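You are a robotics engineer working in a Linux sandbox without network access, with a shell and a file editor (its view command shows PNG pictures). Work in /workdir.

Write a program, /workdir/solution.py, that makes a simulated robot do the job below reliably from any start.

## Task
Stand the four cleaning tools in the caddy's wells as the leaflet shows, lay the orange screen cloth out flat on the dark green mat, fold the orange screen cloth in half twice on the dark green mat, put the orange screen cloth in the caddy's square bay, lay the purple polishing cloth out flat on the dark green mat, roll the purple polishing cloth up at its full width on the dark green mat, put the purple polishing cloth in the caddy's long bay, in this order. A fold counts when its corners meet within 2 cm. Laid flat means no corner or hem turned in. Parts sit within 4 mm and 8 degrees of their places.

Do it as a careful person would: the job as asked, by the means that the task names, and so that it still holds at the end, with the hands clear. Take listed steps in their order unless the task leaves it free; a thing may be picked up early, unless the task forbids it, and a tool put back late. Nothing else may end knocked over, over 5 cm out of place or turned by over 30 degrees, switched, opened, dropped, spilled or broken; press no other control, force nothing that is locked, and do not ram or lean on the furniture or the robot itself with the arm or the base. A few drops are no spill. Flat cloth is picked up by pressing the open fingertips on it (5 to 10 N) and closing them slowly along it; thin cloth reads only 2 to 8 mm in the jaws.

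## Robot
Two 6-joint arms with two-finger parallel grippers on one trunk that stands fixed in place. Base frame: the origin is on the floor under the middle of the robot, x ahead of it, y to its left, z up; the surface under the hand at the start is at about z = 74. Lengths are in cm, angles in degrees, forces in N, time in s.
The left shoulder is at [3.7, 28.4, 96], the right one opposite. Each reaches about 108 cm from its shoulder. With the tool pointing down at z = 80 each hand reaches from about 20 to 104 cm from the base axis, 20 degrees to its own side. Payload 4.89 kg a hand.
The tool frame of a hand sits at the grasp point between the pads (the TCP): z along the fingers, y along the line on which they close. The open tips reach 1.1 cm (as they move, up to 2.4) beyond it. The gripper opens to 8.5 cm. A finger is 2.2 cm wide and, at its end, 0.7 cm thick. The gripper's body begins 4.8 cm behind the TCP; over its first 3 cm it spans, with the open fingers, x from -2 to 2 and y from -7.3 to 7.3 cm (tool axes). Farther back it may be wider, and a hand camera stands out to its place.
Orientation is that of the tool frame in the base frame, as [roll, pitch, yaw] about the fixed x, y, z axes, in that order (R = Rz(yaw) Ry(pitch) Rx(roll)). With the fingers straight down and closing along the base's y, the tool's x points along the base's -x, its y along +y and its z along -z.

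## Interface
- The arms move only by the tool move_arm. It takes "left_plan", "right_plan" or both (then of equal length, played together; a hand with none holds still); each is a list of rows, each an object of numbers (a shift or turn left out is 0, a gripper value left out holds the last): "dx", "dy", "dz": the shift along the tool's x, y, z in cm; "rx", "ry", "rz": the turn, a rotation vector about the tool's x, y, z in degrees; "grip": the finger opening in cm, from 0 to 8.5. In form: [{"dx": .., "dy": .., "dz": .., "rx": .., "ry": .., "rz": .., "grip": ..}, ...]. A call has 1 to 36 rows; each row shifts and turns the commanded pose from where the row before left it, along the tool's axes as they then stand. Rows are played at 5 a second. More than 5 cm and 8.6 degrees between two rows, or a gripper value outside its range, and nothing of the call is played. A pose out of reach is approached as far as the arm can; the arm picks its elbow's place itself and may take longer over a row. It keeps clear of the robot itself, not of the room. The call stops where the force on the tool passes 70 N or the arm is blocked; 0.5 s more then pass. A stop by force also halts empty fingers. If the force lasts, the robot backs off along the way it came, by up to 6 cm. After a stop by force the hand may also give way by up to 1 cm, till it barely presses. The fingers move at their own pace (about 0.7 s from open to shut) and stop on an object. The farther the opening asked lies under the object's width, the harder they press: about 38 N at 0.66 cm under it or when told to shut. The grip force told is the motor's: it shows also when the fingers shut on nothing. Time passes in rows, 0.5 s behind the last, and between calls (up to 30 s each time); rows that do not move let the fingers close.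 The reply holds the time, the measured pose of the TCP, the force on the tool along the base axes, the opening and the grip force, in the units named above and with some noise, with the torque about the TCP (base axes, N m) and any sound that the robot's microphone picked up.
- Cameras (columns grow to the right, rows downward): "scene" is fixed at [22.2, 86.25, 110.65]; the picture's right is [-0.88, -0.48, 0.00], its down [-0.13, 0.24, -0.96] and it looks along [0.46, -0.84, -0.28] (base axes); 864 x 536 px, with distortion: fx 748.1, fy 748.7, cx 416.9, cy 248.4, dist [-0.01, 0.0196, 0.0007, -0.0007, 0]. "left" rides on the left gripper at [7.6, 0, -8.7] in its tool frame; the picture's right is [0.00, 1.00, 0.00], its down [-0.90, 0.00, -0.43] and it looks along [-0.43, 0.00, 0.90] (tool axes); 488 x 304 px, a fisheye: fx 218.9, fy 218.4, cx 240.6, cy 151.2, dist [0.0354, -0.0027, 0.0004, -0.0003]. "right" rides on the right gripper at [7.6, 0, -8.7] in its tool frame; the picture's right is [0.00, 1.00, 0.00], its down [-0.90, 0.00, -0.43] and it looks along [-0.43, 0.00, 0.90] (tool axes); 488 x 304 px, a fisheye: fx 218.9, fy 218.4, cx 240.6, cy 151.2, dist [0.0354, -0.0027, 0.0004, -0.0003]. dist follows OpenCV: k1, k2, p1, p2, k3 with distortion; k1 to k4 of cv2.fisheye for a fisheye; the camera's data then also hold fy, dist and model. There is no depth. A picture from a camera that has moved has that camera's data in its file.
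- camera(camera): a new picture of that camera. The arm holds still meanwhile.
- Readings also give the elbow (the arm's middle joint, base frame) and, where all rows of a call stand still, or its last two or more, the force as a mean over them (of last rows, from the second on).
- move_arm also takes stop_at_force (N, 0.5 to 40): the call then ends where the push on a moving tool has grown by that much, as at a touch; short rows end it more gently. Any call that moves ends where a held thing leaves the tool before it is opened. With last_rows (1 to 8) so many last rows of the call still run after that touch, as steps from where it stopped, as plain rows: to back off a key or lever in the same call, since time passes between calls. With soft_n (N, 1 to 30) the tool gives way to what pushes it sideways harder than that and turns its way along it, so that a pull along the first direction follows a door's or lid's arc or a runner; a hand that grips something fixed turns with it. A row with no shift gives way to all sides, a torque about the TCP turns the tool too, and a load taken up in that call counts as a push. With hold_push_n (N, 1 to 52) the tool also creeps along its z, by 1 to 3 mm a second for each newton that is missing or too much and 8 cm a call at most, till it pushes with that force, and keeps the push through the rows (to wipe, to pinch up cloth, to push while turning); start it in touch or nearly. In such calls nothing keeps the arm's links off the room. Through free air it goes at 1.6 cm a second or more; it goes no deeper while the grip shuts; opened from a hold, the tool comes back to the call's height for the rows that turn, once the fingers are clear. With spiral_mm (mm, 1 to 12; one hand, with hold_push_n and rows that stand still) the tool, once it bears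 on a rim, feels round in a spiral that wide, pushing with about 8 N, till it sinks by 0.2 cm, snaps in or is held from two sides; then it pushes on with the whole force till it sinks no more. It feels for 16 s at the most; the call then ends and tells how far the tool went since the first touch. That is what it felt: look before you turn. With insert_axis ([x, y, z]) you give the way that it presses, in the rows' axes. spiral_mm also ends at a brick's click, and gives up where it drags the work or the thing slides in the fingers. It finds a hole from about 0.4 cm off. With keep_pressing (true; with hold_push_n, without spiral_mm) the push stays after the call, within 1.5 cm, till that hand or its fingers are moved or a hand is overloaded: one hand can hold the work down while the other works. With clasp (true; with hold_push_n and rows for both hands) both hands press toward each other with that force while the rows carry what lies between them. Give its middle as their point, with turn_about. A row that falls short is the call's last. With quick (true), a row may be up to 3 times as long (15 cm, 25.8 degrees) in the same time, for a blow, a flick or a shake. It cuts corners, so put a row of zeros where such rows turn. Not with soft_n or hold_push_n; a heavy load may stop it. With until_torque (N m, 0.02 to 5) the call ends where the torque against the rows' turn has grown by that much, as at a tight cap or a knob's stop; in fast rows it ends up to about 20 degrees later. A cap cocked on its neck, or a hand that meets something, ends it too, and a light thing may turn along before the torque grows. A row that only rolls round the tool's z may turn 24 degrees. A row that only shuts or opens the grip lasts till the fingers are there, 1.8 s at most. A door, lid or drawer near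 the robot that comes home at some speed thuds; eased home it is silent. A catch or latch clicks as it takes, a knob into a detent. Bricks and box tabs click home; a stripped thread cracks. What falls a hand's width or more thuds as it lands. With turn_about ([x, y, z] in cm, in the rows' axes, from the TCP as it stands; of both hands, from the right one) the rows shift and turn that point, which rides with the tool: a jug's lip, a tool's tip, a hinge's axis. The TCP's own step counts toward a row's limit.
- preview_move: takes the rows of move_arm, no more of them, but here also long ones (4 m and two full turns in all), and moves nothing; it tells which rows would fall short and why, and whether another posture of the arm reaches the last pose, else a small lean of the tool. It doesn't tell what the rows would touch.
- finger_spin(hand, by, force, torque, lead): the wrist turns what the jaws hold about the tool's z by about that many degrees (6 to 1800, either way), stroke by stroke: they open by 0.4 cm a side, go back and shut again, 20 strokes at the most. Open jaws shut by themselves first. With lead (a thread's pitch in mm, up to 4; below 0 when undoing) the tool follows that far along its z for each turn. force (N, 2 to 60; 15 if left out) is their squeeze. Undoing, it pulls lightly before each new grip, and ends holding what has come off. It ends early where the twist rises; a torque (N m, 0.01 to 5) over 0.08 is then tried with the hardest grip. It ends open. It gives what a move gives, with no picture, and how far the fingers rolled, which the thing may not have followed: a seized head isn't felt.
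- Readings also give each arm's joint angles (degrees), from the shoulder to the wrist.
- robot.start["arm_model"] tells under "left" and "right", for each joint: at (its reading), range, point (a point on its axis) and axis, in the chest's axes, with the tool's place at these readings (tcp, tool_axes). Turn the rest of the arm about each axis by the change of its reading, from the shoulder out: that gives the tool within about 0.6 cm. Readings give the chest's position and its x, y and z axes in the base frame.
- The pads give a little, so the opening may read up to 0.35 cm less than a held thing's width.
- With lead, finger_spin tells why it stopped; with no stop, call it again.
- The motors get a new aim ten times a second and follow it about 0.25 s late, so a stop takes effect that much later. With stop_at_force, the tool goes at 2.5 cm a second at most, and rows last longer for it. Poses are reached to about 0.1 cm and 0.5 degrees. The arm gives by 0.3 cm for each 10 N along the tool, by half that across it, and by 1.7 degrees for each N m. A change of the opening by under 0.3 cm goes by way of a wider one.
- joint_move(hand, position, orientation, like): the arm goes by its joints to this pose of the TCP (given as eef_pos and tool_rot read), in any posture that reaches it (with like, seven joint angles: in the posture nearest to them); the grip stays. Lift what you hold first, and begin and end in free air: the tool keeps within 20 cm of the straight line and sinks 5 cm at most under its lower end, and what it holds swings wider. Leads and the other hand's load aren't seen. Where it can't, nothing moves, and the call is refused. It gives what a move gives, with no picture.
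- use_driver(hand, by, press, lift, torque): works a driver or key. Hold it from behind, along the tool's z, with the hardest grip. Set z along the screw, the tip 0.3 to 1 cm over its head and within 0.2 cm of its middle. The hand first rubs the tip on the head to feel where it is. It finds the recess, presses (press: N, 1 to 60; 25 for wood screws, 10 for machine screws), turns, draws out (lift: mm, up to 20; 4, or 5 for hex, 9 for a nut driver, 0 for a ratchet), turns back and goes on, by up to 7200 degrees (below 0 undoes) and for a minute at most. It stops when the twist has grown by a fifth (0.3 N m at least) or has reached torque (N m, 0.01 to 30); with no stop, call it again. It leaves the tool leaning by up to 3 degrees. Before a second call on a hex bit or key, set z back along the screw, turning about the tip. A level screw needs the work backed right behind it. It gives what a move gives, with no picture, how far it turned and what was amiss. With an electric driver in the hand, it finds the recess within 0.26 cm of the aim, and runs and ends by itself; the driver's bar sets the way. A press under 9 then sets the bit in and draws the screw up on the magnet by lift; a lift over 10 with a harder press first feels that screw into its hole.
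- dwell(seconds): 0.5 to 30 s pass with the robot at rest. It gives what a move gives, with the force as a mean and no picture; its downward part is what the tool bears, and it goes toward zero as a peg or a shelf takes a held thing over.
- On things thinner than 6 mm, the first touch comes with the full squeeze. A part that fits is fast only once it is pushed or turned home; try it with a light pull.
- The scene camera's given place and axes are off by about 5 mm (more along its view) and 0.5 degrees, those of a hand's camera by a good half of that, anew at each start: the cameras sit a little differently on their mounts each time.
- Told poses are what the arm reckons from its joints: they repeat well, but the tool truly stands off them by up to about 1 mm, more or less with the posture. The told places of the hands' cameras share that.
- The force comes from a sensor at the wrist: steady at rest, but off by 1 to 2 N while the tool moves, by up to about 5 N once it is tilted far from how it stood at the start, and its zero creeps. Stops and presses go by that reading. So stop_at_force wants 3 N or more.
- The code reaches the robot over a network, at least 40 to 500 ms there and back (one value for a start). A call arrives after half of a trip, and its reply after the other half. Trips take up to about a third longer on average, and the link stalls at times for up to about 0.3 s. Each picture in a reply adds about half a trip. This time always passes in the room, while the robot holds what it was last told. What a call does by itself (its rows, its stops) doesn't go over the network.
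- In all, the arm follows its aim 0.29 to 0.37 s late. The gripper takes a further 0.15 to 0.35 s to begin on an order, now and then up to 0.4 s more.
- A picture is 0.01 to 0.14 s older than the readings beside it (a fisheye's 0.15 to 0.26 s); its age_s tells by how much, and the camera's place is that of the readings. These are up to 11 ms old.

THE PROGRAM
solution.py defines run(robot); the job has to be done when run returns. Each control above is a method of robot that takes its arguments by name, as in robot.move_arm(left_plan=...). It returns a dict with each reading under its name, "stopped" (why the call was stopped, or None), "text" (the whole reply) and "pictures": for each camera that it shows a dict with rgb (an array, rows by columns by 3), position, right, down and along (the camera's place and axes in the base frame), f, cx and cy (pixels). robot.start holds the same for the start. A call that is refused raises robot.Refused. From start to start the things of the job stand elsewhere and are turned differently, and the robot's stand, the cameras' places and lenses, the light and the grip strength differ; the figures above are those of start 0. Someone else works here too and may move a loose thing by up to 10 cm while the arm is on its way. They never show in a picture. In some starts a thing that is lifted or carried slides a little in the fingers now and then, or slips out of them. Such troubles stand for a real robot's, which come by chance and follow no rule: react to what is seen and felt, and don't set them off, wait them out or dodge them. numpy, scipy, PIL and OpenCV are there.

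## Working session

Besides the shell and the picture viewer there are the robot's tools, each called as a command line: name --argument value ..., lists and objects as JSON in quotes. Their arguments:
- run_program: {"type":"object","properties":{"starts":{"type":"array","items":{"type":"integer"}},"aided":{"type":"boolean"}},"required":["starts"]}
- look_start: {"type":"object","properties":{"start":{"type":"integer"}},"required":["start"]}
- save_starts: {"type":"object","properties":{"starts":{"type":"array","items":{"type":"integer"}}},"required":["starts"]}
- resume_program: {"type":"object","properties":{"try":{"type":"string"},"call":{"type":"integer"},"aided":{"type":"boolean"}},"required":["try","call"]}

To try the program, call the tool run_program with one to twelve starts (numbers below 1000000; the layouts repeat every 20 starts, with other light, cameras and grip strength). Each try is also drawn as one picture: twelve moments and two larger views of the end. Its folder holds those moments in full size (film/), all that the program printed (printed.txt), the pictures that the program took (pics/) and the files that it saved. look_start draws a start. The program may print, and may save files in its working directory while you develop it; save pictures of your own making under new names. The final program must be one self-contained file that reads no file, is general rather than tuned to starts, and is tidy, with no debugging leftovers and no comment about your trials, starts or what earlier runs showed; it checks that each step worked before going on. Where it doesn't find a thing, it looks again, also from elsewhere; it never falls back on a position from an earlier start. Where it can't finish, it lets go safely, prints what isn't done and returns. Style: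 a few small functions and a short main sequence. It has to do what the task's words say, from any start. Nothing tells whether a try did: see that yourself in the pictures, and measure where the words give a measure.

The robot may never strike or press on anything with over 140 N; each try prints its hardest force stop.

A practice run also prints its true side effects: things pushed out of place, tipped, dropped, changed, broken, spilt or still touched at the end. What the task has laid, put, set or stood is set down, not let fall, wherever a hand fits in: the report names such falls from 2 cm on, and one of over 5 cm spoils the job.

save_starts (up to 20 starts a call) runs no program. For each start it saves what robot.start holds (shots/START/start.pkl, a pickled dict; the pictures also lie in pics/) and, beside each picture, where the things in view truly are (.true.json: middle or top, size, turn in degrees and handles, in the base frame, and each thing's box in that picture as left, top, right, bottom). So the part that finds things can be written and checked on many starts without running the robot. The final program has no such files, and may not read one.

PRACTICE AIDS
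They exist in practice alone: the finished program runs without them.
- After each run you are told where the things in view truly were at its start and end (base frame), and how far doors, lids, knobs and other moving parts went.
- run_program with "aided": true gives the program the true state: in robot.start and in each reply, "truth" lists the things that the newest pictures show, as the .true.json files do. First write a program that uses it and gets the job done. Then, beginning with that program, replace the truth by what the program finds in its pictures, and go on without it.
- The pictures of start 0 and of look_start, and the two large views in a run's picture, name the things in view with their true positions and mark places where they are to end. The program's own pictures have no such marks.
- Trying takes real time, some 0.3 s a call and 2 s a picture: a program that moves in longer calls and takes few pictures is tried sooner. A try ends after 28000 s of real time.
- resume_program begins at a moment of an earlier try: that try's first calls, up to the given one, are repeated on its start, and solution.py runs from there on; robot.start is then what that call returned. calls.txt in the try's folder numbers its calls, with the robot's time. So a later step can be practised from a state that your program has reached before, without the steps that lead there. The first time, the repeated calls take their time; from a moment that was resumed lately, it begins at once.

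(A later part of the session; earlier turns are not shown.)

View /workdir/v/a.png

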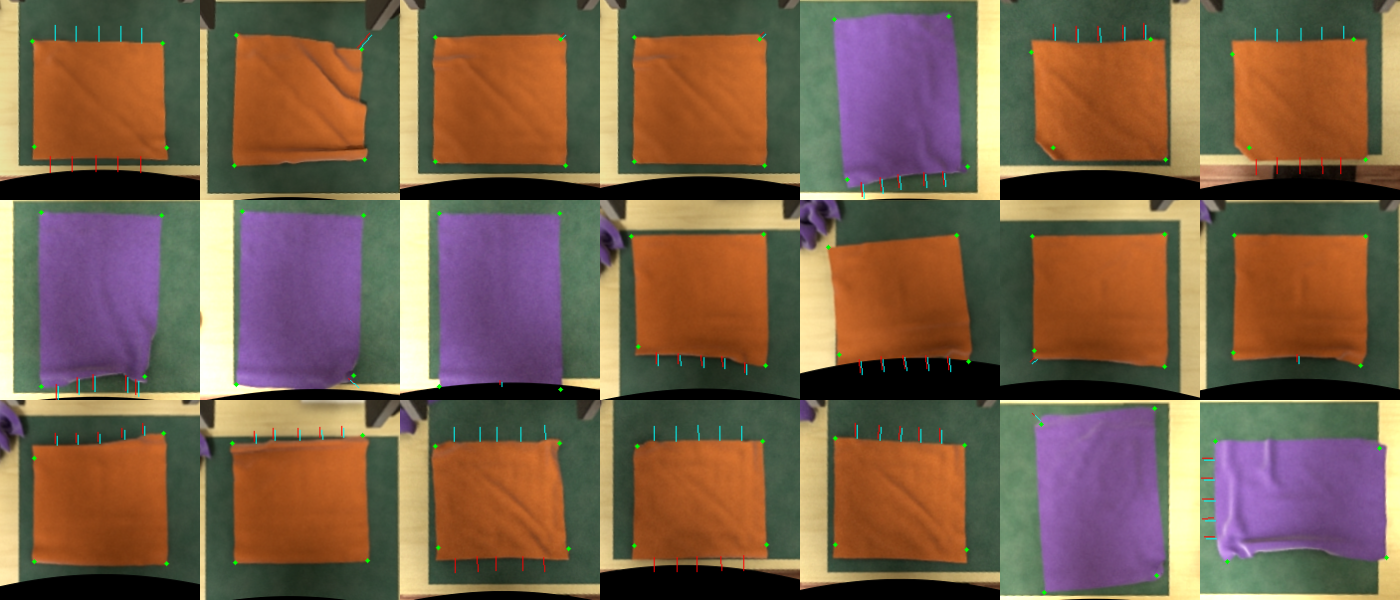

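```bash
cd /workdir; ls; wc -l src/*; cat b.sh; cat src/main_f.py; cat src/dbg.py
```

```text
al.py
b.sh
big.py
dev.py
ds.py
ds2.py
ex.py
fake.py
fe.py
fl.py
hang.py
hd.py
mx.py
old
op.py
pics
pin.py
pk.py
runs
seq.py
seq2.py
shots
sm.py
solution.py
src
st.py
start0
t1.py
t2.py
t3.py
tip.py
tl.py
tr.py
two.sh
v
var.py
zc.py
  163 src/10_core.py
  179 src/20_view.py
  216 src/30_caddy.py
  287 src/40_tools.py
  150 src/50_cloth.py
  348 src/60_flat.py
  208 src/70_fold.py
   46 src/80_main.py
   33 src/base0.py
   71 src/dbg.py
    8 src/main_f.py
   21 src/main_p.py
   14 src/main_q.py
   10 src/main_r.py
    8 src/main_t.py
    3 src/state.py
 1765 total
cd /workdir; cat src/[0-9]*.py src/dbg.py src/${1:-main_t}.py src/state.py > solution.py; python3 -c "import ast;ast.parse(open('/workdir/solution.py').read())"
PATIENCE=1300; FOLD_SLACK[0]=3
def after_tools(rig,mat):
    k=which(rig.caddy); VAR.update(ridge=k%2,off=k//2%2,rub=(4,7)[k//4%2]); say(rig,'TOOLS',k,VAR)
    pickle.dump((rig.mount,tuple(mat),tuple(rig.caddy)),open('state.pkl','wb'))
_lf=lay_flat
def lay_flat(rig,*a):
    P=_lf(rig,*a); say(rig,'FLAT'); return P
main=job

# ---- DEV ONLY
import time, pickle, json
_T0=time.time()
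def log(*a):
    with open('log.txt','a') as o: print(*a,file=o)
_move,_look=Rig.play,Rig.look
def _m(self,rows,**o):
    r=_move(self,rows,**o)
    if r and 'as much as was asked' not in r: log('   STOP',self.state['clock'],r)
    for l in self.state['text'].split('\n'):
        if not l.startswith(('clock','left_','right_','chest','left joints','right joints','stopped','stops so far')): log('   TXT',self.state['clock'],l[:250])
    return r
Rig.play=_m
_N=[0]
def _l(self,hand):
    if hand!="scene": self.settle()
    r=self.robot.camera(camera=hand); p=r['pictures'][hand]
    if r.get('truth'):
        self.truth=getattr(self,'truth',{}); self.truth.update({t['name']:t for t in r['truth']})
    import sys
    f=sys._getframe(1); names=[]
    while f and len(names)<4:
        if not f.f_code.co_name.startswith('<'): names.append(f.f_code.co_name)
        f=f.f_back
    with open('looks.jsonl','a') as o:
        o.write(json.dumps(dict(n=_N[0],cloth=getattr(self,'cloth',''),hand=hand,clock=self.state['clock'],by=names,position=[float(x) for x in p['position']],mount=[float(x) for x in self.mount.get(hand,[])],width=self.state.get(hand+'_grip_width'),pos=self.state.get(hand+'_eef_pos'),rot=self.state.get(hand+'_tool_rot'),truth=r.get('truth')))+'\n')
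    _N[0]+=1
    return View(p,self.mount[hand],Pose(self.pos(hand),self.rot(hand),self.width(hand))) if hand!='scene' else None
Rig.look=_l
def say(rig,*a):
    log(f"[{rig.state['clock']:.0f}s/{time.time()-_T0:.0f} p{_N[0]}]",*[np.round(x,2).tolist() if isinstance(x,(np.ndarray,float)) else x for x in a])
def init_truth(rig):
    rig.truth={t['name']:t for t in rig.robot.start.get('truth',[])}
def terr(rig,name,p):
    t=getattr(rig,'truth',{}).get(name)
    return '' if not t else f"true-est {np.round(np.array(t['centre'][:2])-p[:2],2)} z {t.get('foot_top_z')} tilt {t.get('tilt')}"
def tcloth(rig,c):
    t=getattr(rig,'truth',{}).get(c.name)
    if not t: return ''
    K=np.array(t['own_corners']); return f"T {np.round(dist(K,np.roll(K,1,0)),1)} top {t['top_z']-74:.1f} open {t['lies_open']}"
job=run
def run(robot):
    try: main(robot)
    except Exception:
        import traceback; log('CRASH',traceback.format_exc())
LIMIT=[9999]
STATE={}
FOLD_SLACK=[1.5]
SNAPS=[True]
def snap(rig,c,tag=''):
    if not SNAPS[0]: return
    rig.cloth=c.name; rig.settle(); rig.look('scene'); t=getattr(rig,'truth',{}).get(c.name)
    say(rig,'SNAP',tag,*((np.array(t['own_corners']),t['top_z']) if t else ()),[rig.width(h) for h in HANDS])
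def tfold(rig):
    t=getattr(rig,'truth',{}).get(ORANGE.name)
    if not t: return ''
    K=np.array(t['own_corners']); D=np.sort(dist(K[:,None],K)[np.triu_indices(4,1)]); return f"TF {np.round(D,1)} top {t['top_z']-74:.1f}"
def resume(robot,k):
    rig=Rig(robot); m,mat,cad=STATE[k]; rig.mount={h:np.array(v) for h,v in m.items()}; mat=Frame(np.array(mat[0]),mat[1]); rig.table_edge=mat.centre[0]-21.5
    return rig,mat,Frame(np.array(cad[0]),cad[1])
VAR={'hem':3.4,'off':0,'ridge':0,'rub':4}
def peek(rig,c,tag,hands=HANDS):
    if not SNAPS[0]: return
    snap(rig,c,tag)
    for h in hands: rig.look(h); say(rig,'PEEK',tag)
CAD=[(68.2,-45,48),(79.8,-43.9,26),(73.5,-53.9,-83),(65,-50.5,-11),(78.3,-47,3),(81.5,-47.1,-174),(56.6,-46.6,-126),(61,-35.4,-109),(62.7,-36.7,-172),(72.6,-38.5,42),(77.5,-52,75),(78.9,-41,-127),(73.7,-50.7,-88),(70.4,-39.9,13),(67,-48.9,-104),(67,-50.6,-172),(59.9,-47.3,106),(67.1,-54,70),(72.4,-34.1,-95),(57.8,-54,-96)]
def which(caddy): return int(np.argmin(dist(np.array(CAD)*[1,1,.3],[*caddy.centre,caddy.yaw*.3])))
def thang(rig,c):
    t=getattr(rig,'truth',{}).get(c.name)
    return np.sort(fingertip(rig,'left')[2]-np.array(t['own_corners'])[:,2]) if t else ''
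```

```bash
cd /workdir; cat src/10_core.py src/60_flat.py
```

```text
"""Packs the cleaning caddy: four tools in their wells, one cloth folded, one rolled.

Lengths are in cm and angles in degrees, in the robot's base frame unless said otherwise.
"""
from collections import namedtuple
from itertools import permutations

import cv2
import numpy as np
from scipy import ndimage
from scipy.optimize import least_squares
from scipy.spatial.transform import Rotation

HANDS = ("left", "right")
SIDE = {"left": 1, "right": -1}
BASE = {"left": (6.0, 42.0), "right": (6.0, -42.0)}      # where each arm's first axis stands
TABLE = 74.0
TRAVEL = TABLE + 22          # a height of the TCP that clears all that stands on the table
OPEN = 8.5
UP = np.array([0.0, 0.0, 1.0])
PATIENCE = 4000              # seconds after which a cloth that will not lie flat is given up
CHANCE = np.random.default_rng(0)           # varies repeated tries


class Failed(Exception):
    """A step could not be done."""


# ---------------------------------------------------------------- geometry

def unit(v):
    return np.asarray(v, float) / (np.linalg.norm(v) + 1e-9)


def dist(a, b):
    return np.linalg.norm(np.subtract(a, b), axis=-1)


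def heading(angle):
    return np.array([np.cos(np.radians(angle)), np.sin(np.radians(angle))])


def bearing(v):
    return np.degrees(np.arctan2(v[1], v[0]))


def wrap(angle, period=360):
    return (angle + period / 2) % period - period / 2


def turned(xy, angle):
    c, s = heading(angle)
    return np.asarray(xy, float) @ np.array([[c, s], [-s, c]])


def at(xy, z):
    """Points of the plane, lifted to the height z."""
    xy = np.asarray(xy, float)[..., :2]
    return np.concatenate([xy, np.broadcast_to(z, xy.shape[:-1])[..., None]], -1)


# ---------------------------------------------------------------- arms

DOWN = Rotation.from_euler("y", 180, degrees=True)
Pose = namedtuple("Pose", "pos rot grip", defaults=(None, None, None))


def leaning(towards, angle):
    """The turn that tips what is upright towards a level direction."""
    return Rotation.from_rotvec(np.cross(UP, at(unit(towards), 0)) * angle, degrees=True)


def facing(yaw=0.0, lean=0.0):
    """Fingers down and camera looking along yaw, the wrist leaning that way by lean."""
    return leaning(heading(yaw), lean) * Rotation.from_euler("z", yaw, degrees=True) * DOWN


def lean_and_yaw(rot):
    q = (rot * DOWN.inv()).as_quat()
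    yaw = wrap(2 * np.degrees(np.arctan2(q[2], q[3])))
    return np.append((rot * facing(yaw).inv()).as_rotvec(degrees=True), yaw)


class Rig:
    """The robot, moved by poses in the base frame."""

    def __init__(self, robot):
        self.robot, self.state, self.settled, self.caddy = robot, robot.start, False, None
        self.mount = {hand: np.zeros(6) for hand in HANDS}
        self.asked = {hand: self.width(hand) if self.state[hand + "_grip_force"] < 5 else 0.0 for hand in HANDS}

    def pos(self, hand):
        return np.array(self.state[hand + "_eef_pos"], float)

    def rot(self, hand):
        return Rotation.from_euler("xyz", self.state[hand + "_tool_rot"], degrees=True)

    def width(self, hand):
        return self.state[hand + "_grip_width"]

    def force(self, hand):
        return np.array(self.state.get(hand + "_mean force", self.state[hand + "_contact_force"]), float)

    def settle(self):
        if not self.settled:
            self.state, self.settled = self.robot.dwell(seconds=0.5), True

    def look(self, hand):
        self.settle()
        picture = self.robot.camera(camera=hand)["pictures"][hand]
        return View(picture, self.mount[hand], Pose(self.pos(hand), self.rot(hand), self.width(hand)))

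    def rows(self, paths, speed):
        """Rows that take the hands through their poses in step; a wrist never turns round the back."""
        now = {h: (self.pos(h), lean_and_yaw(self.rot(h)), self.asked[h]) for h in paths}
        rows = {h: [] for h in paths}
        for poses in zip(*paths.values()):
            goal = {h: (now[h][0] if p.pos is None else np.asarray(p.pos, float),
                        now[h][1] if p.rot is None else lean_and_yaw(p.rot),
                        now[h][2] if p.grip is None else p.grip) for h, p in zip(paths, poses)}
            count = int(max(max(dist(now[h][0], goal[h][0]) * 5 / speed,
                                (dist(now[h][1][:3], goal[h][1][:3]) + abs(now[h][1][3] - goal[h][1][3])) / 8.5)
                            for h in paths)) + 1
            for h in paths:
                places, angles, grips = (np.linspace(a, b, count + 1) for a, b in zip(now[h], goal[h]))
                rots = [Rotation.from_rotvec(a[:3], degrees=True) * facing(a[3]) for a in angles]
                for i in range(count):
                    back = rots[i].inv()
                    step = [*back.apply(places[i + 1] - places[i]), *(back * rots[i + 1]).as_rotvec(degrees=True),
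                            np.clip(grips[i + 1], 0, OPEN)]
                    rows[h].append(dict(zip(("dx", "dy", "dz", "rx", "ry", "rz", "grip"), map(float, step))))
            now = goal
        return rows

    def play(self, rows, **options):
        """Plays rows for the named hands. Tells why it stopped, if it did."""
        for first in range(0, len(next(iter(rows.values()))), 36):
            part = {h: r[first:first + 36] for h, r in rows.items()}
            self.state = self.robot.move_arm(**{h + "_plan": r for h, r in part.items()}, **options)
            self.settled = False
            self.asked.update({h: row["grip"] for h in part for row in part[h] if "grip" in row})
            if self.state["stopped"]:
                break
        return self.state["stopped"]

    def move(self, paths, speed=24.0, **options):
        """Takes each named hand through its pose or list of poses. Tells why it didn't get there, if it didn't."""
        paths = {h: [p] if isinstance(p, Pose) else p for h, p in paths.items()}
        stopped = self.play(self.rows(paths, speed), **options)
        short = not options and any(p[-1].pos is not None and dist(p[-1].pos, self.pos(h)) > 2 for h, p in paths.items())
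        if short: log('   SHORT', self.state['clock'], [(p[-1].pos, self.pos(h)) for h, p in paths.items()])  #DEV
        return stopped or ("fell short" if short else None)

    def grip(self, hands, opening, rows, **options):
        """Brings the fingers of one hand, or of several, to an opening over so many rows."""
        hands = [hands] if hands in HANDS else hands
        return self.play({h: [{"grip": float(g)} for g in np.linspace(min(self.width(h), OPEN), opening, rows + 1)[1:]]
                          for h in hands}, **options)

    def still(self, hand, rows, **options):
        return self.play({hand: [{}] * rows}, **options)


# ---------------------------------------------------------------- handling cloth

Grip = namedtuple("Grip", "place yaw lean", defaults=[(0.0, 0.0)])
SLIT = 1.5                   # the opening with which cloth is only touched
NEAREST = 33.0               # how near to the robot the fingertips may come


def tips_at(hand, tip, yaw, lean=(0.0, 0.0)):
    """The pose with the shut fingertips at a point. The wrist leans as told, and back if reach needs it."""
    wanted, home = leaning(lean, np.linalg.norm(lean)) * facing(yaw), unit(np.subtract(BASE[hand], tip[:2]))
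    if abs(home @ heading(yaw)) > 0.65:     # this lean keeps both fingertips level
        home = heading(yaw) * (home @ heading(yaw))
    for back in range(56):
        rot = leaning(home, back) * wanted
        pos = tip - rot.apply([0, 0, tip_reach(0)]) + UP * abs(rot.apply([1.1, 0, 0])[2])
        if spare_reach(hand, pos, rot) > 0.3:
            break
    return Pose(pos, rot)


def fingertip(rig, hand):
    return rig.pos(hand) + rig.rot(hand).apply([0, 0, tip_reach(0)])


def out_of_reach(hand, place):
    """By how much an upright hand falls short of a place on the table."""
    return max(-spare_reach(hand, at(place, TABLE + 2), DOWN), 0)


def for_both(places):
    """Two places, in the order in which the left and the right hand get at them best."""
    return max((places, places[::-1]), key=lambda p: unit(p[0] - p[1])[1] - min(sum(map(out_of_reach, HANDS, p)) / 10, 0.6))


def across(place, way, lean=0.0):
    """A grip that closes along a direction, the wrist leaning that way."""
    return Grip(place, wrap(bearing(way) + 135, 180) - 45, way * lean)


def pair_of_grips(left, right):
    """Both hands' grips, closing across the line between two places. Close together, wrists and cameras stand apart."""
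    line, span = unit(left - right), dist(left, right)
    lean = line * np.clip(14.2 + 13 * abs(line[0]) - span, 0, 12)
    yaws = [wrap(bearing(line) + 65, 180) - 65] * 2 if span > 15.5 else [bearing(-line), bearing(line)]
    return {h: Grip(place, np.clip(yaw, -160, 160), SIDE[h] * lean) for h, place, yaw in zip(HANDS, (left, right), yaws)}


def edge_grips(points, ends, along, inset):
    """Both hands' grips so far along from the ends of an edge, which is given anticlockwise, and so far inside it."""
    places = nearest(points, ends + np.outer(np.multiply(along, (1, -1)), unit(ends[1] - ends[0])))
    return pair_of_grips(*for_both(places - outward(ends) * inset))


def shifted(grips, shift):
    return {h: grip._replace(place=grip.place + shift) for h, grip in grips.items()}


def raised(grips, height):
    return {h: grip._replace(place=at(grip.place, TABLE + height)) for h, grip in grips.items()}


def holds(rig, hands, least=0.07):
    return all(least < rig.width(hand) < 3 and rig.asked[hand] == 0 for hand in hands)


def carry(rig, stations, speed=20.0):
    """Takes the fingertips through stations, each a grip for every hand. Tells whether the cloth is still held."""
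    paths = {h: [tips_at(h, *station[h]) for station in stations] for h in stations[0]}
    return not rig.move(paths, speed) and holds(rig, paths)


def touch(rig, grips, opening):
    """Sets the fingertips on the cloth. Tells whether they got there."""
    def poses(height):
        return {h: tips_at(h, *grip)._replace(grip=opening) for h, grip in raised(grips, height).items()}

    height = min(fingertip(rig, h)[2] for h in grips) - TABLE
    over = poses(np.clip(height, 2, 15))
    if rig.move({h: [Pose(rig.pos(h) + UP * max(2 - height, 0)), over[h], poses(1.8)[h]] for h in grips}):
        return False
    rig.move(poses(tip_reach(opening) - 2.8), speed=2.5, stop_at_force=3)
    return True


def slide_fingers(rig, hands, way, opening, force):
    """Opens or shuts the fingers along the cloth. Only the finger on the side of way moves, or both if that is zero."""
    start = max(map(rig.width, hands))
    grips = np.pad(np.linspace(min(start, OPEN), opening, int(2.8 * abs(opening - start)) + 2), 3, "edge")
    steps = np.roll(np.diff(grips, prepend=grips[0]), 1) / 2
    sinks = np.maximum(-np.diff(tip_reach(grips), prepend=tip_reach(grips[0])), 0.002)
    sides = {h: rig.rot(h).inv().apply(at(way, 0))[1] for h in hands}
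    return rig.play({h: [{"dy": float(step * side), "dz": float(sink), "grip": float(grip)}
                         for step, sink, grip in zip(steps, sinks, grips)] for h, side in sides.items()}, hold_push_n=force)


def pinch(rig, grips, opening, way=(0, 0)):
    """Presses the open fingertips on the cloth and shuts them along it. Tells whether each hand has cloth."""
    if not touch(rig, grips, opening):
        return False
    if slide_fingers(rig, grips, way, 0, 7):
        slide_fingers(rig, grips, way, 0, 7)
    say(rig, 'pinched', [rig.width(h) for h in grips], [round(float(fingertip(rig,h)[2]-74),2) for h in grips])  #DEV
    return holds(rig, grips, 0.12)


def pick_up(rig, grips):
    """Pinches up the top layer alone: narrowly at first, then wider with a hand that got nothing."""
    for opening in (3.1, 3.7, 4.6):
        pinch(rig, grips, opening)
        grips = {h: grip for h, grip in grips.items() if not holds(rig, [h], 0.12)}
        if not grips:
            return True
        lift_off(rig, grips, 2)
    return False


def rub(rig, shifts, force=3):
    """Moves the cloth under the fingertips."""
    rig.move({h: [Pose(rig.pos(h) + at(shift * part, 0)) for part in (0.01, 0.02, 0.03, 1)] for h, shift in shifts.items()},
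             speed=5, hold_push_n=force)


def lift_off(rig, hands, height=12):
    paths = {h: [reachable(h, rig.pos(h) + UP * rise, rig.rot(h)) for rise in (2, height)] for h in hands}
    if rig.move(paths, speed=15):
        rig.move({h: path[-1] for h, path in paths.items()}, speed=15)


def pat(rig, grips, stroke, height):
    """Brushes over the cloth at a height, which tips over what stands up, and presses it down at the grips."""
    def poses(back, up):
        return {h: tips_at(h, *g)._replace(grip=SLIT) for h, g in raised(shifted(grips, -stroke * back), up).items()}

    if not (rig.move({h: [poses(1, 12)[h], poses(1, 4)[h]] for h in grips})
            or rig.move({h: [poses(1, height)[h], poses(0, height)[h]] for h in grips}, speed=5)):
        rig.move(poses(0, -0.5), speed=2, stop_at_force=5)
    lift_off(rig, grips)


def put_down(rig, hands, mat):
    """Lowers whatever the hands still hold to the table, lets go of it and lifts them clear."""
    busy = [h for h in hands if rig.asked[h] == 0]
    aloft = {h: fingertip(rig, h) for h in busy if holds(rig, [h]) and fingertip(rig, h)[2] > TABLE + 4}
    if aloft:
        grips = {h: Grip(tip[:2], lean_and_yaw(rig.rot(h))[3]) for h, tip in aloft.items()}
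        for idle in set(HANDS) - set(aloft):
            park(rig, idle, mat)
        grips = shifted(grips, mat.centre - np.mean([grip.place for grip in grips.values()], 0))
        carry(rig, [raised(grips, max(tip[2] for tip in aloft.values()) - TABLE), raised(grips, 4)])
    if busy:
        rig.grip(busy, 5, rows=1)
        lift_off(rig, busy)


# ---------------------------------------------------------------- laying cloth out flat

def work_place(cloth, mat):
    """The middle of the place on the mat where both hands reach the flat cloth best."""
    play = np.minimum(MAT_HALF - 1 - np.divide(cloth.size, 2), 4.5)
    return mat.centre + np.clip([58, 0] - mat.centre, -play, play)


def take_tip(rig, hand, points, tip, mat):
    """Pinches a bit of cloth that sticks out. Gives the grip and the way into the cloth there, or None, None."""
    inward = unit(points[dist(points, tip) < 5].mean(0) - tip + 0.5 * unit(points.mean(0) - tip))
    place = np.maximum(tip + inward * 2.5, mat.centre - [BRINK - 3, 99])
    grip = Grip(place, wrap(bearing(inward) + 20 * SIDE[hand], 180) - 20 * SIDE[hand])
    return (grip, inward) if pick_up(rig, {hand: grip}) else (None, None)


def hanging_length(rig, cloth, mat):
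    """How far the cloth hangs under the left hand, as the right one sees it from the side."""
    view, tip = rig.look("right"), fingertip(rig, "left")
    points, _ = spot_cloth(view, cloth, mat)
    part = (tip[1] - view.eye[1]) / (80 if points is None else max(points[:, 1].min() - view.eye[1], 1))
    return np.clip(tip[2] - view.eye[2] + part * (view.eye[2] - TABLE), 18, np.hypot(*cloth.size) - 3)


def trail(rig, points, tip, cloth, mat):
    """Hangs the cloth by a tip from the left hand and trails it across the mat. Gives its outline, or None."""
    def stations(*way):
        yaw = np.clip(grip.yaw + wrap(-90 - bearing(inward)), -135, 135)
        return [{"left": Grip(at(mat.centre + [-4, y], TABLE + height), yaw, (0, 12))} for y, height in way]

    grip, inward = take_tip(rig, "left", points, tip, mat)
    if grip and carry(rig, [raised(shifted({"left": grip}, inward * 4), 14)] + stations((-8, np.hypot(*cloth.size)))):
        hang = hanging_length(rig, cloth, mat)
        say(rig, 'ACT', 'hang', float(hang), 'true', thang(rig, cloth))  #DEV
        if carry(rig, stations((-17, hang + 3), (3, hang - 5), (3 + 0.55 * hang, hang / 2), (hang - 4, 1.5))):
            return spot_cloth(look_from(rig, "right", mat.centre - [3, 0], 26, 0, 4), cloth, mat)[0]


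def open_out(rig, points, cloth, mat):
    """What hangs lowest is a corner: finds two opposite ones and lays the cloth down by them."""
    tip = max(points[::3], key=lambda p: dist(p, points.mean(0)) - out_of_reach("left", p) + CHANCE.uniform(0, 1))
    if dist(tip, points.mean(0)) ** 2 > area(points):       # a long bundle opens from its side
        tip = nearest(points, points.mean(0) + CHANCE.normal(0, 2, 2))
    for shortfall in (7.5, 9, 12):
        points = trail(rig, points, tip, cloth, mat)
        if points is None:
            return
        held = fingertip(rig, "left")[:2]
        tip = points[np.argmax(dist(points, held))]
        say(rig, 'tail', float(dist(tip, held)), tcloth(rig, cloth))  #DEV
        if dist(tip, held) > np.hypot(*cloth.size) - shortfall:
            if VAR['off'] and cloth is ORANGE: tip = max(points[dist(points, tip) < 7], key=lambda p: abs(wrap(bearing(p - held) - bearing(tip - held))))  #DEV
            if take_tip(rig, "right", points, tip, mat)[0]:
                lay_down(rig, 1, 23, cloth, mat)
            return
        put_down(rig, ["left"], mat)
        park(rig, "right", mat)


def lay_down(rig, forward, length, cloth, mat):
    """Lifts the cloth in both hands, draws it taut and trails it onto the mat, away from the robot or towards it."""
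    def abreast(place, height, turn=1.0):
        offset = heading(skew * (1 - turn) + 90) * span / 2
        return {h: Grip(at(np.maximum(g.place, [NEAREST, -99]), TABLE + height), np.clip(yaws[h] - skew * turn, -160, 160),
                        g.lean + [2 * forward, 0]) for h, g in pair_of_grips(place + offset, place - offset).items()}

    left, right = (fingertip(rig, h)[:2] for h in HANDS)
    yaws, spot = {h: lean_and_yaw(rig.rot(h))[3] for h in HANDS}, work_place(cloth, mat)
    middle, span, skew = (left + right) / 2, dist(left, right), wrap(bearing(left - right) - 90)
    aloft, hang, end = spot - [6 * forward, 0], length - 3.5, length / 2 - 5
    if not carry(rig, [abreast(middle + (aloft - middle) * s, 6 + (length - 4) * s ** 0.5, s) for s in np.linspace(0, 1, 5)]):
        return False
    rig.move({h: Pose(rig.pos(h) + [0, SIDE[h] * 6, 0]) for h in HANDS}, speed=0.9, stop_at_force=2)
    say(rig, 'taut', span, dist(*(fingertip(rig, h) for h in HANDS)), [(rig.force(h)[1].item(), rig.width(h)) for h in HANDS]); rig.look('scene')  #DEV
    span = dist(*(fingertip(rig, h) for h in HANDS)) - 0.7
    way = [(end - hang - 9, hang + 2.5), (end - hang + 4, hang - 4), (end - 4, hang / 3), (end, 2.2), (end - 0.4, 1.3), (end - 2.2, 0.4)]
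    return carry(rig, [abreast(spot + [max(x, -25) * forward, 0], height) for x, height in way], speed=14)


def hem_to_hold(points, cloth, trailed, mat):
    """The ends of the likeliest hem and the grips on it, or None. Short hems and the one trailed last come first."""
    options = []
    for likeness, ends, bend in hems(points, cloth.size):
        grips = edge_grips(points, ends, np.interp(bend, [105, 125], [1.8, 4.5]), 3.0)
        trouble = sum(out_of_reach(h, g.place) + max(mat.centre[0] - BRINK + 3 - g.place[0], 0) * 9 for h, g in grips.items())
        merit = likeness + 0.4 * outward(ends) @ trailed + (dist(*ends) < 29) - trouble / 5 + CHANCE.uniform(0, 0.6)
        if merit > 3.5 and dist(*(g.place for g in grips.values())) > 15.6:
            options.append((merit, ends, grips))
    return max(options, key=lambda option: option[0])[1:] if options else None


def lay_by_hem(rig, ends, grips, cloth, mat):
    """Takes the cloth by the ends of a hem and lays it down anew. Gives the way its loose end was trailed."""
    forward = np.sign((ends[1] - ends[0]) @ (grips["left"].place - grips["right"].place))
    if pick_up(rig, grips) and lay_down(rig, forward, cloth.size[int(dist(*ends) > 29)], cloth, mat):
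        slide_fingers(rig, HANDS, (forward, 0), 6.5, 4)
        lift_off(rig, HANDS)
    return np.array([-forward, 0])


def drag(rig, points, side, reach, cloth, mat):
    """Draws the cloth by a side, under two fingertips, till that side lies square so far from the work place's middle."""
    grips, turn = edge_grips(points, nearest(points, side), 2.5, 2.2), wrap(-bearing(outward(side)), 90)
    goal = work_place(cloth, mat) + turned(outward(side), turn) * reach
    if touch(rig, grips, SLIT):
        rub(rig, {h: goal + turned(g.place - side.mean(0), turn) * 1.05 - g.place for h, g in grips.items()})
    lift_off(rig, HANDS)


def drag_clear(rig, points, corners, out, cloth, mat):
    """Draws the cloth away from a flaw, as far as the mat and reach allow, which pulls out wrinkles and tucks."""
    def reach(side):
        edge = np.clip(spot + outward(side).round() * 20, mat.centre - MAT_HALF + 1, np.minimum(mat.centre + MAT_HALF - 1, [91, 99]))
        return dist(edge, spot)

    spot = work_place(cloth, mat)
    side = max(sides_of(corners), key=lambda s: (reach(s) - (s.mean(0) - spot) @ outward(s)) * (0.35 - outward(s) @ out))
    drag(rig, points, side, reach(side), cloth, mat)


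def flaw_grips(rig, places, out, mat):
    """Grips at a flaw: of both hands if it is a long one, else of one hand, the other being parked."""
    if dist(places[0], places[-1]) > 15:
        return pair_of_grips(*for_both(places.mean(0) + np.outer([7.8, -7.8], unit(places[0] - places[-1]))))
    hand, other = sorted(HANDS, key=lambda h: out_of_reach(h, places[0]))
    park(rig, other, mat)
    return {hand: across(places[0], out)}


def unroll(rig, grips, short, out):
    """Rolls out what is turned under by rubbing its crease inwards twice, and draws the cloth back."""
    for inset, stroke in ((1.7, short + 1), (short / 2 + 2.7, short / 2 + 1.5)):
        if not touch(rig, shifted(grips, -out * inset), SLIT):
            break
        rub(rig, {h: -out * stroke for h in grips}, VAR['rub'])
    else:
        rub(rig, {h: out * (1.5 * short + 2.5) for h in grips})
    lift_off(rig, grips)


def repair(rig, points, corners, step, cloth, mat):
    """Works on the worst flaw of a nearly flat cloth; successive steps try different means."""
    places, short, out = worst_flaw(points, corners)
    short = min(short, 4)
    if step % 5 == 0 and area(points) < 0.985 * np.prod(cloth.size):
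        say(rig, 'ACT', 'drag')  #DEV
        drag_clear(rig, points, corners, out, cloth, mat)
    elif step % 5 in (1, 3):
        say(rig, 'ACT', 'unroll' + '2' * (len(places) > 1))  #DEV
        unroll(rig, flaw_grips(rig, places, out, mat), short, out)
    else:
        say(rig, 'ACT', 'pat' + '2' * (len(places) > 1))  #DEV
        pat(rig, flaw_grips(rig, places + out * (short - 1.2), out, mat), out * (2 * short + 2), 0.45)


def fetch(rig, points, mat):
    """Takes the cloth with the right hand and lifts it clear of the caddy."""
    park(rig, "left", mat)
    place = points.mean(0) + CHANCE.normal(0, 0.7, 2)
    grip = max((Grip(place, yaw) for yaw in range(-120, 121, 15)), key=lambda g: ease([g._replace(place=at(place, FLOOR))], rig.caddy))
    if pinch(rig, {"right": grip}, 4):
        carry(rig, [raised({"right": grip}, 38)])


def lay_flat(rig, cloth, mat, near):
    """Lays the cloth out flat and square on the mat, lengthwise away from the robot. Gives its outline."""
    trailed, repairs, lays = np.zeros(2), 0, 0
    while rig.state["clock"] < PATIENCE:
        points = find_cloth(rig, cloth, mat, near)
        near, corners = work_place(cloth, mat), spread_corners(points, cloth.size, trailed * (1 if repairs % 5 > 2 else -1))
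        share, short = area(points) / np.prod(cloth.size), worst_flaw(points, corners)[1]
        nearly_flat = share > 0.86 and short < 6 and np.ptp(points[:, 0]) > cloth.size[0] - 5
        say(rig, cloth.name[:6], [round(float(short), 1)], float(share), 0, tcloth(rig, cloth))  #DEV
        if points.mean(0)[1] < mat.centre[1] - 20:
            say(rig, 'ACT', 'fetch')  #DEV
            fetch(rig, points, mat)
        elif nearly_flat and short < 0.85 and share > 0.96:
            if abs(within(mat, points)).max() < MAT_HALF + 0.2 and abs(wrap(bearing(corners[1] - corners[0]), 90)) < 8:
                return points
            side = sides_of(corners)[np.argmax([(s.mean(0) - mat.centre) @ outward(s) for s in sides_of(corners)]) - 2]
            say(rig, 'ACT', 'centre')  #DEV
            drag(rig, points, side, dist(side.mean(0), corners.mean(0)) + 0.5, cloth, mat)
        elif nearly_flat and repairs < (10 if share > 0.93 else 5):
            repair(rig, points, corners, repairs, cloth, mat)
            repairs, lays = repairs + 1, 0
        elif share > 0.4 and lays < (3 if share < 0.75 else 5) and (hem := hem_to_hold(points, cloth, trailed, mat)):
            say(rig, 'ACT', 'lay')  #DEV
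            trailed, repairs, lays = lay_by_hem(rig, *hem, cloth, mat), 0, lays + 1
        else:
            say(rig, 'ACT', 'open')  #DEV
            open_out(rig, points, cloth, mat)
            trailed, repairs, lays = np.array([-1, 0]), 0, 0
        put_down(rig, HANDS, mat)
    raise Failed(f"the {cloth.name} would not lie flat")
```

```bash
cd /workdir; cat src/70_fold.py src/80_main.py
```

```text
# ---------------------------------------------------------------- folding and rolling

HALF = ORANGE.size[0] / 2


def box_of(points):
    """The corners, anticlockwise from the far right one, of the rectangle that an outline follows."""
    yaw = wrap(cv2.minAreaRect(points.astype(np.float32))[2], 90)
    low, high = np.percentile(turned(points, -yaw), [4, 96], axis=0)
    return turned((low + high) / 2 + ROUND * (high - low) / 2, yaw)


def extent(box):
    """How far a box reaches away from the robot, and across."""
    return np.array([dist(box[1], box[2]), dist(box[0], box[1])])


def folded_to(points, size, slack):
    """Whether the outline is a full rectangle of that size, with no layer sticking out by more than slack."""
    box = box_of(points)
    excess = extent(box) - size
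    return excess.min() > -1.2 and excess.max() < slack and gaps(points, box).max() < slack + 0.5


def is_packet(points):
    return folded_to(points, (HALF, HALF), FOLD_SLACK[0])


def is_roll(points):
    thickness, width = extent(box_of(points))
    return thickness < 8.2 and abs(width - PURPLE.size[1] - 1) < 3.2


def withdraw(rig, hands, opening, mat):
    """Opens the fingers as they rise, and draws them back out of the cloth."""
    if max(fingertip(rig, h)[2] for h in hands) > TABLE + 5:
        return put_down(rig, hands, mat)
    rig.move({h: [Pose(rig.pos(h) + UP * opening * 0.35, grip=opening), Pose(), Pose(),
                  Pose(rig.pos(h) + UP * opening * 0.5 + rig.rot(h).apply([0, 0, -3.5]))] for h in hands}, speed=6)
    lift_off(rig, hands, 8)


def fold_over(rig, side, target, shares, least):
    """Sweeps a side of the cloth into the fingers, at some shares of its length, and brings it onto the opposite side."""
    def grips_on(edge, shift, lean=0.0):
        return {h: across(edge[0] + share * (edge[1] - edge[0]) + out * shift, out, lean) for h, share in shares.items()}

    out, hem, way = outward(side), VAR['hem'], dist(side.mean(0), target.mean(0))
    if pinch(rig, grips_on(side, (0.8 - hem) / 2, 8 * least), hem + 0.8, out) and holds(rig, shares, least):
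        starts = {h: fingertip(rig, h)[:2] for h in shares}
        arc = ((0, 1.5), (0.15, 0.2 * way), (0.4, 0.33 * way), (0.6, 0.33 * way), (0.95, 0.16 * way), (1, 1.0))
        return carry(rig, [{h: Grip(at(starts[h] + (g.place - starts[h]) * s, TABLE + height), g.yaw, -out * 48 * s)
                            for h, g in grips_on(target[::-1], hem - 0.2).items()} for s, height in arc], speed=8)


def first_fold(rig, corners, mat):
    """Lays the flat cloth's far half on the near one."""
    sides = sides_of(corners)
    if VAR['ridge']:
        crease = (sides[0][::-1] + sides[2]) / 2
        grips = pair_of_grips(*crease + np.outer([3.5, -3.5], unit(crease[1] - crease[0])))
        if pinch(rig, grips, 3.4):
            way = ((0, 14.5), (-15, 13.5), (-6, 9.5), (0, 5), (2, 1.0))
            carry(rig, [raised(shifted(grips, outward(sides[0]) * x), height) for x, height in way], speed=10)
        return withdraw(rig, HANDS, 3, mat)
    done = fold_over(rig, sides[0], sides[2], {"left": 0.88, "right": 0.12}, 0.12)
    withdraw(rig, HANDS, 3, mat)
    snap(rig, ORANGE, 'set')  #DEV
    if done:
        out = outward(sides[2])
        pat(rig, pair_of_grips(*sides[2] - out + np.outer([2, -2], turned(out, 90))), out * 4, 0.7)


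def second_fold(rig, corners, mat):
    """Lays the halved cloth's right half on the left one."""
    sides = sides_of(corners)
    done, out = fold_over(rig, sides[3], sides[1], {"left": 0.38}, 0.3), outward(sides[1])
    withdraw(rig, ["left"], 3, mat)
    snap(rig, ORANGE, 'set')  #DEV
    for along in (4.5, 1.1) if done else ():
        pat(rig, {"left": across(corners[2] - out * 0.5 - turned(out, 90) * along, out)}, out * 4, 1.0)
        snap(rig, ORANGE, 'pat')  #DEV


def fold_twice(rig, points, mat):
    """Folds the flat cloth in half and in half again. Gives the packet's outline, or None if it is untidy."""
    size = ORANGE.size
    for fold, halved in ((first_fold, (HALF, 2 * HALF)), (second_fold, (HALF, HALF))):
        for _ in range(3):
            fold(rig, np.array([sharp_corner(points, corner) for corner in box_of(points)]), mat)
            points = find_cloth(rig, ORANGE, mat, middle_of(points))
            say(rig, 'ACT', 'folded', extent(box_of(points)), gaps(points, box_of(points)), tfold(rig))  #DEV
            if not folded_to(points, size, 2.5):
                break
        if not folded_to(points, halved, FOLD_SLACK[0]):
            return None
        size = halved
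    return points


def swing(rig, grips, shift, tilt, rest, peak=0.35):
    """Carries what the hands have pinched over the cloth, tipping the wrists that way. Tells whether it is still held."""
    starts, length = {h: fingertip(rig, h)[:2] for h in grips}, np.linalg.norm(shift)
    return carry(rig, [{h: Grip(at(starts[h] + shift * s, TABLE + rest + peak * length * max(np.sin(np.pi * s), 0) ** 0.7), g.yaw,
                                np.multiply(g.lean, 1 - s) + unit(shift) * tilt * s) for h, g in grips.items()}
                       for s in (0.05, 0.15, 0.3, 0.5, 0.7, 0.85, 0.95, 1)], speed=10)


def roll_ends(rig, rear, out):
    """Looks down with both hands. Gives their grips on the roll's far side, and the cloth's length from there."""
    rig.move({h: tips_at(h, at(g.place - out * 5, TABLE + 13), g.yaw)._replace(grip=8) for h, g in rear.items()})
    grips, lengths = dict(rear), []
    for hand, grip in rear.items():
        view = rig.look(hand)
        seen = within(Frame(grip.place, bearing(out)), view.patch(largest(view.colour(*PURPLE.colour))))
        along = seen[abs(seen[:, 1]) < 2.5, 0]
        near, far = np.percentile(along, [0.5, 99.5]) if len(along) else (0, 0)
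        grips[hand] = grip._replace(place=grip.place + out * far)
        lengths.append(far - near)
    say(rig, 'ends', np.array(lengths), np.array([g.place[0] for g in grips.values()]))  #DEV
    return grips, max(lengths)


def roll_up(rig, points, mat):
    """Turns the far hem in, then turns the roll over and over towards the robot. Gives its outline, or None."""
    box = box_of(points)
    out, rolled = outward(box[:2]), 0.0
    rear = pair_of_grips(*box[:2].mean(0) + np.outer([7.1, -7.1], turned(out, 90)))
    for _ in range(11):
        inset, opening = (1.6, 4.4) if rolled > 2 else (2.1, 3.8)
        grips = {h: Grip(g.place - out * inset, g.yaw, out * min(rolled / 14, 1) * 8) for h, g in rear.items()}
        if pinch(rig, grips, opening):
            if rolled > 15:
                rig.move({h: Pose(rig.pos(h) + at(out * 2, 0.4)) for h in HANDS}, speed=6)
            shift = np.interp(np.mean([rig.width(h) for h in HANDS]), [0.3, 0.6], [7.5, 5]) if rolled > 2 else 4.2
            swing(rig, grips, -out * min(shift, 5.5 + rolled / 8), 56, 1.5 + rolled / 25)
        withdraw(rig, HANDS, 2.5 + rolled / 25, mat)
        snap(rig, PURPLE, 'flip')  #DEV
        rear, length = roll_ends(rig, rear, out)
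        rolled = PURPLE.size[0] - length
        if length < 8 or rear["left"].place[0] < mat.centre[0] - 9:
            break
    points = find_cloth(rig, PURPLE, mat, mat.centre)
    say(rig, 'ACT', 'rolled', extent(box_of(points)))  #DEV
    return points if is_roll(points) else None


# ---------------------------------------------------------------- putting the cloths in the caddy

def standing_tools(caddy):
    return np.vstack([tool_balls(tool, standing(placed(caddy, tool.well), FLOOR)) for tool in TOOLS])


def ease(path, caddy):
    """How well the right hand gets through some stations over the caddy."""
    poses = [tips_at("right", *grip)._replace(grip=4.0) for grip in path]
    forced = max(dist(lean_and_yaw(pose.rot)[:2], turned(grip.lean, 90)) for pose, grip in zip(poses, path))
    room = min(clearance(pose, standing_tools(caddy)) for pose in poses)
    return min(room, 1.5) - forced / 10 - abs(path[0].yaw) / 200 - 9 * (abs(path[0].yaw) > 145)


def in_bay(rig, cloth, caddy, bay, mat):
    """The cloth's outline in the bay's own frame, if all of it lies in the bay."""
    frame = Frame(placed(caddy, bay.middle), caddy.yaw)
    points, _ = spot_cloth(look_down(rig, "right", frame.centre, 40), cloth, mat, FLOOR + 1.5)
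    say(rig, 'ACT', 'bay', *(() if points is None else (abs(within(frame, points)).max(0), extent(box_of(within(frame, points))), gaps(points, box_of(points)))), tfold(rig))  #DEV
    if points is not None and (abs(within(frame, points)) < np.divide(bay.size, 2) + 0.6).all():
        return within(frame, points)


def trail_in(rig, grip, opening, way, out, path, caddy, bay, turns):
    """Takes the cloth near one end with the right hand and lays it in a bay, its loose end first."""
    def stations(yaw, ahead, middle):
        return [Grip(at(middle + ahead * along, FLOOR + height), wrap(yaw + bearing(ahead) - bearing(out)), ahead * tilt)
                for along, height, tilt in path]

    def merit(yaw, turn):
        return ease(stations(yaw, heading(caddy.yaw + turn), placed(caddy, bay.middle)), caddy) - max(abs(yaw) - 110, 0) / 20

    yaw, turn = max(((wrap(grip.yaw + flip), turn) for flip in (0, 180) for turn in turns), key=lambda option: merit(*option))
    if pinch(rig, {"right": grip._replace(yaw=yaw)}, opening, way):
        start, height = fingertip(rig, "right")[:2], path[0][1]
        up = [Grip(at(start, FLOOR + 2), yaw), Grip(at(start - out * height / 5, FLOOR + height), yaw)]
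        down = stations(yaw, heading(caddy.yaw + turn), placed(caddy, bay.middle))
        if carry(rig, [{"right": g} for g in up + down[:1]], speed=12):
            snap(rig, ORANGE if bay is SQUARE_BAY else PURPLE, 'over')  #DEV
            carry(rig, [{"right": g} for g in down], speed=7)


def stow_packet(rig, points, caddy, mat):
    """Takes the folded cloth by its last crease and draws it over the rim into the square bay. Tells whether it lies there."""
    crease = sides_of(box_of(points))[3]
    out, path = outward(crease), ((-11, 27, 0), (-11, 13, 0), (-5, 11.5, 0), (1.2, 7, 0), (3.8, 3.5, 0), (4.9, 1.0, 0))
    trail_in(rig, across(crease.mean(0) - out * 1.4, out, 4), 4.4, out, out, path, caddy, SQUARE_BAY, (0, 180))
    withdraw(rig, ["right"], 3, mat)
    points = in_bay(rig, ORANGE, caddy, SQUARE_BAY, mat)
    return points is not None and is_packet(points)


def stow_roll(rig, points, caddy, mat):
    """Takes the roll near one end and lays it along the long bay. Tells whether it lies there."""
    box = box_of(points)
    out, path = unit(box[0] - box[1]), ((-9, 37, -20), (-9, 23, -20), (-4, 17.5, -20), (6.5, 7.7, -15), (10, 0.8, 0))
    trail_in(rig, Grip(box.mean(0) + out * 9.5, bearing(out)), OPEN, (0, 0), out, path, caddy, LONG_BAY, (90, -90))
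    withdraw(rig, ["right"], 5, mat)
    snap(rig, PURPLE, 'set')  #DEV
    points = in_bay(rig, PURPLE, caddy, LONG_BAY, mat)
    return points is not None and is_roll(points)


# ---------------------------------------------------------------- the job

def pack_cloth(rig, cloth, near, shape, in_shape, stow, mat):
    """Lays a cloth flat, gives it its shape and stows it; starts afresh if it comes out untidy."""
    for _ in range(6):
        points = shape(rig, lay_flat(rig, cloth, mat, near), mat)
        near = mat.centre
        for _ in range(3):
            if points is None or not in_shape(points) or abs(within(mat, points.mean(0))).max() > MAT_HALF:
                break
            park(rig, "left", mat)
            rig.caddy = find_caddy(rig, rig.caddy.centre)
            if stow(rig, points, rig.caddy, mat):
                say(rig, 'STOWED')  #DEV
                return
            points = find_cloth(rig, cloth, mat, mat.centre)
            near = middle_of(points)
    raise Failed(f"the {cloth.name} would not stay tidy")


def clear_hands(rig, mat):
    if mat:
        put_down(rig, HANDS, mat)
    travel(rig, {h: reachable(h, at(rig.pos(h), max(rig.pos(h)[2], TRAVEL)), rig.rot(h)) for h in HANDS})


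def run(robot):
    rig, mat = Rig(robot), None
    to_do = ["standing the tools in their wells", "folding and stowing the orange cloth", "rolling and stowing the purple cloth"]
    try:
        mat, views = survey(rig)
        park(rig, "left", mat)
        rig.caddy = stand_tools(rig, mat, find_caddy(rig, mat.centre + [3, -47]), views)
        after_tools(rig, mat)  #DEV
        to_do.pop(0)
        pack_cloth(rig, ORANGE, mat.centre + [-7, 33], fold_twice, is_packet, stow_packet, mat)
        to_do.pop(0)
        pack_cloth(rig, PURPLE, mat.centre + [16, 32], roll_up, is_roll, stow_roll, mat)
        say(rig, 'DONE')  #DEV
        print("The caddy is packed.")
    except (Failed, robot.Refused) as trouble:
        say(rig, 'Failed:', trouble)  #DEV
        print(f"Stopped, because {trouble}. Not done: {'; '.join(to_do)}.")
    clear_hands(rig, mat)
```

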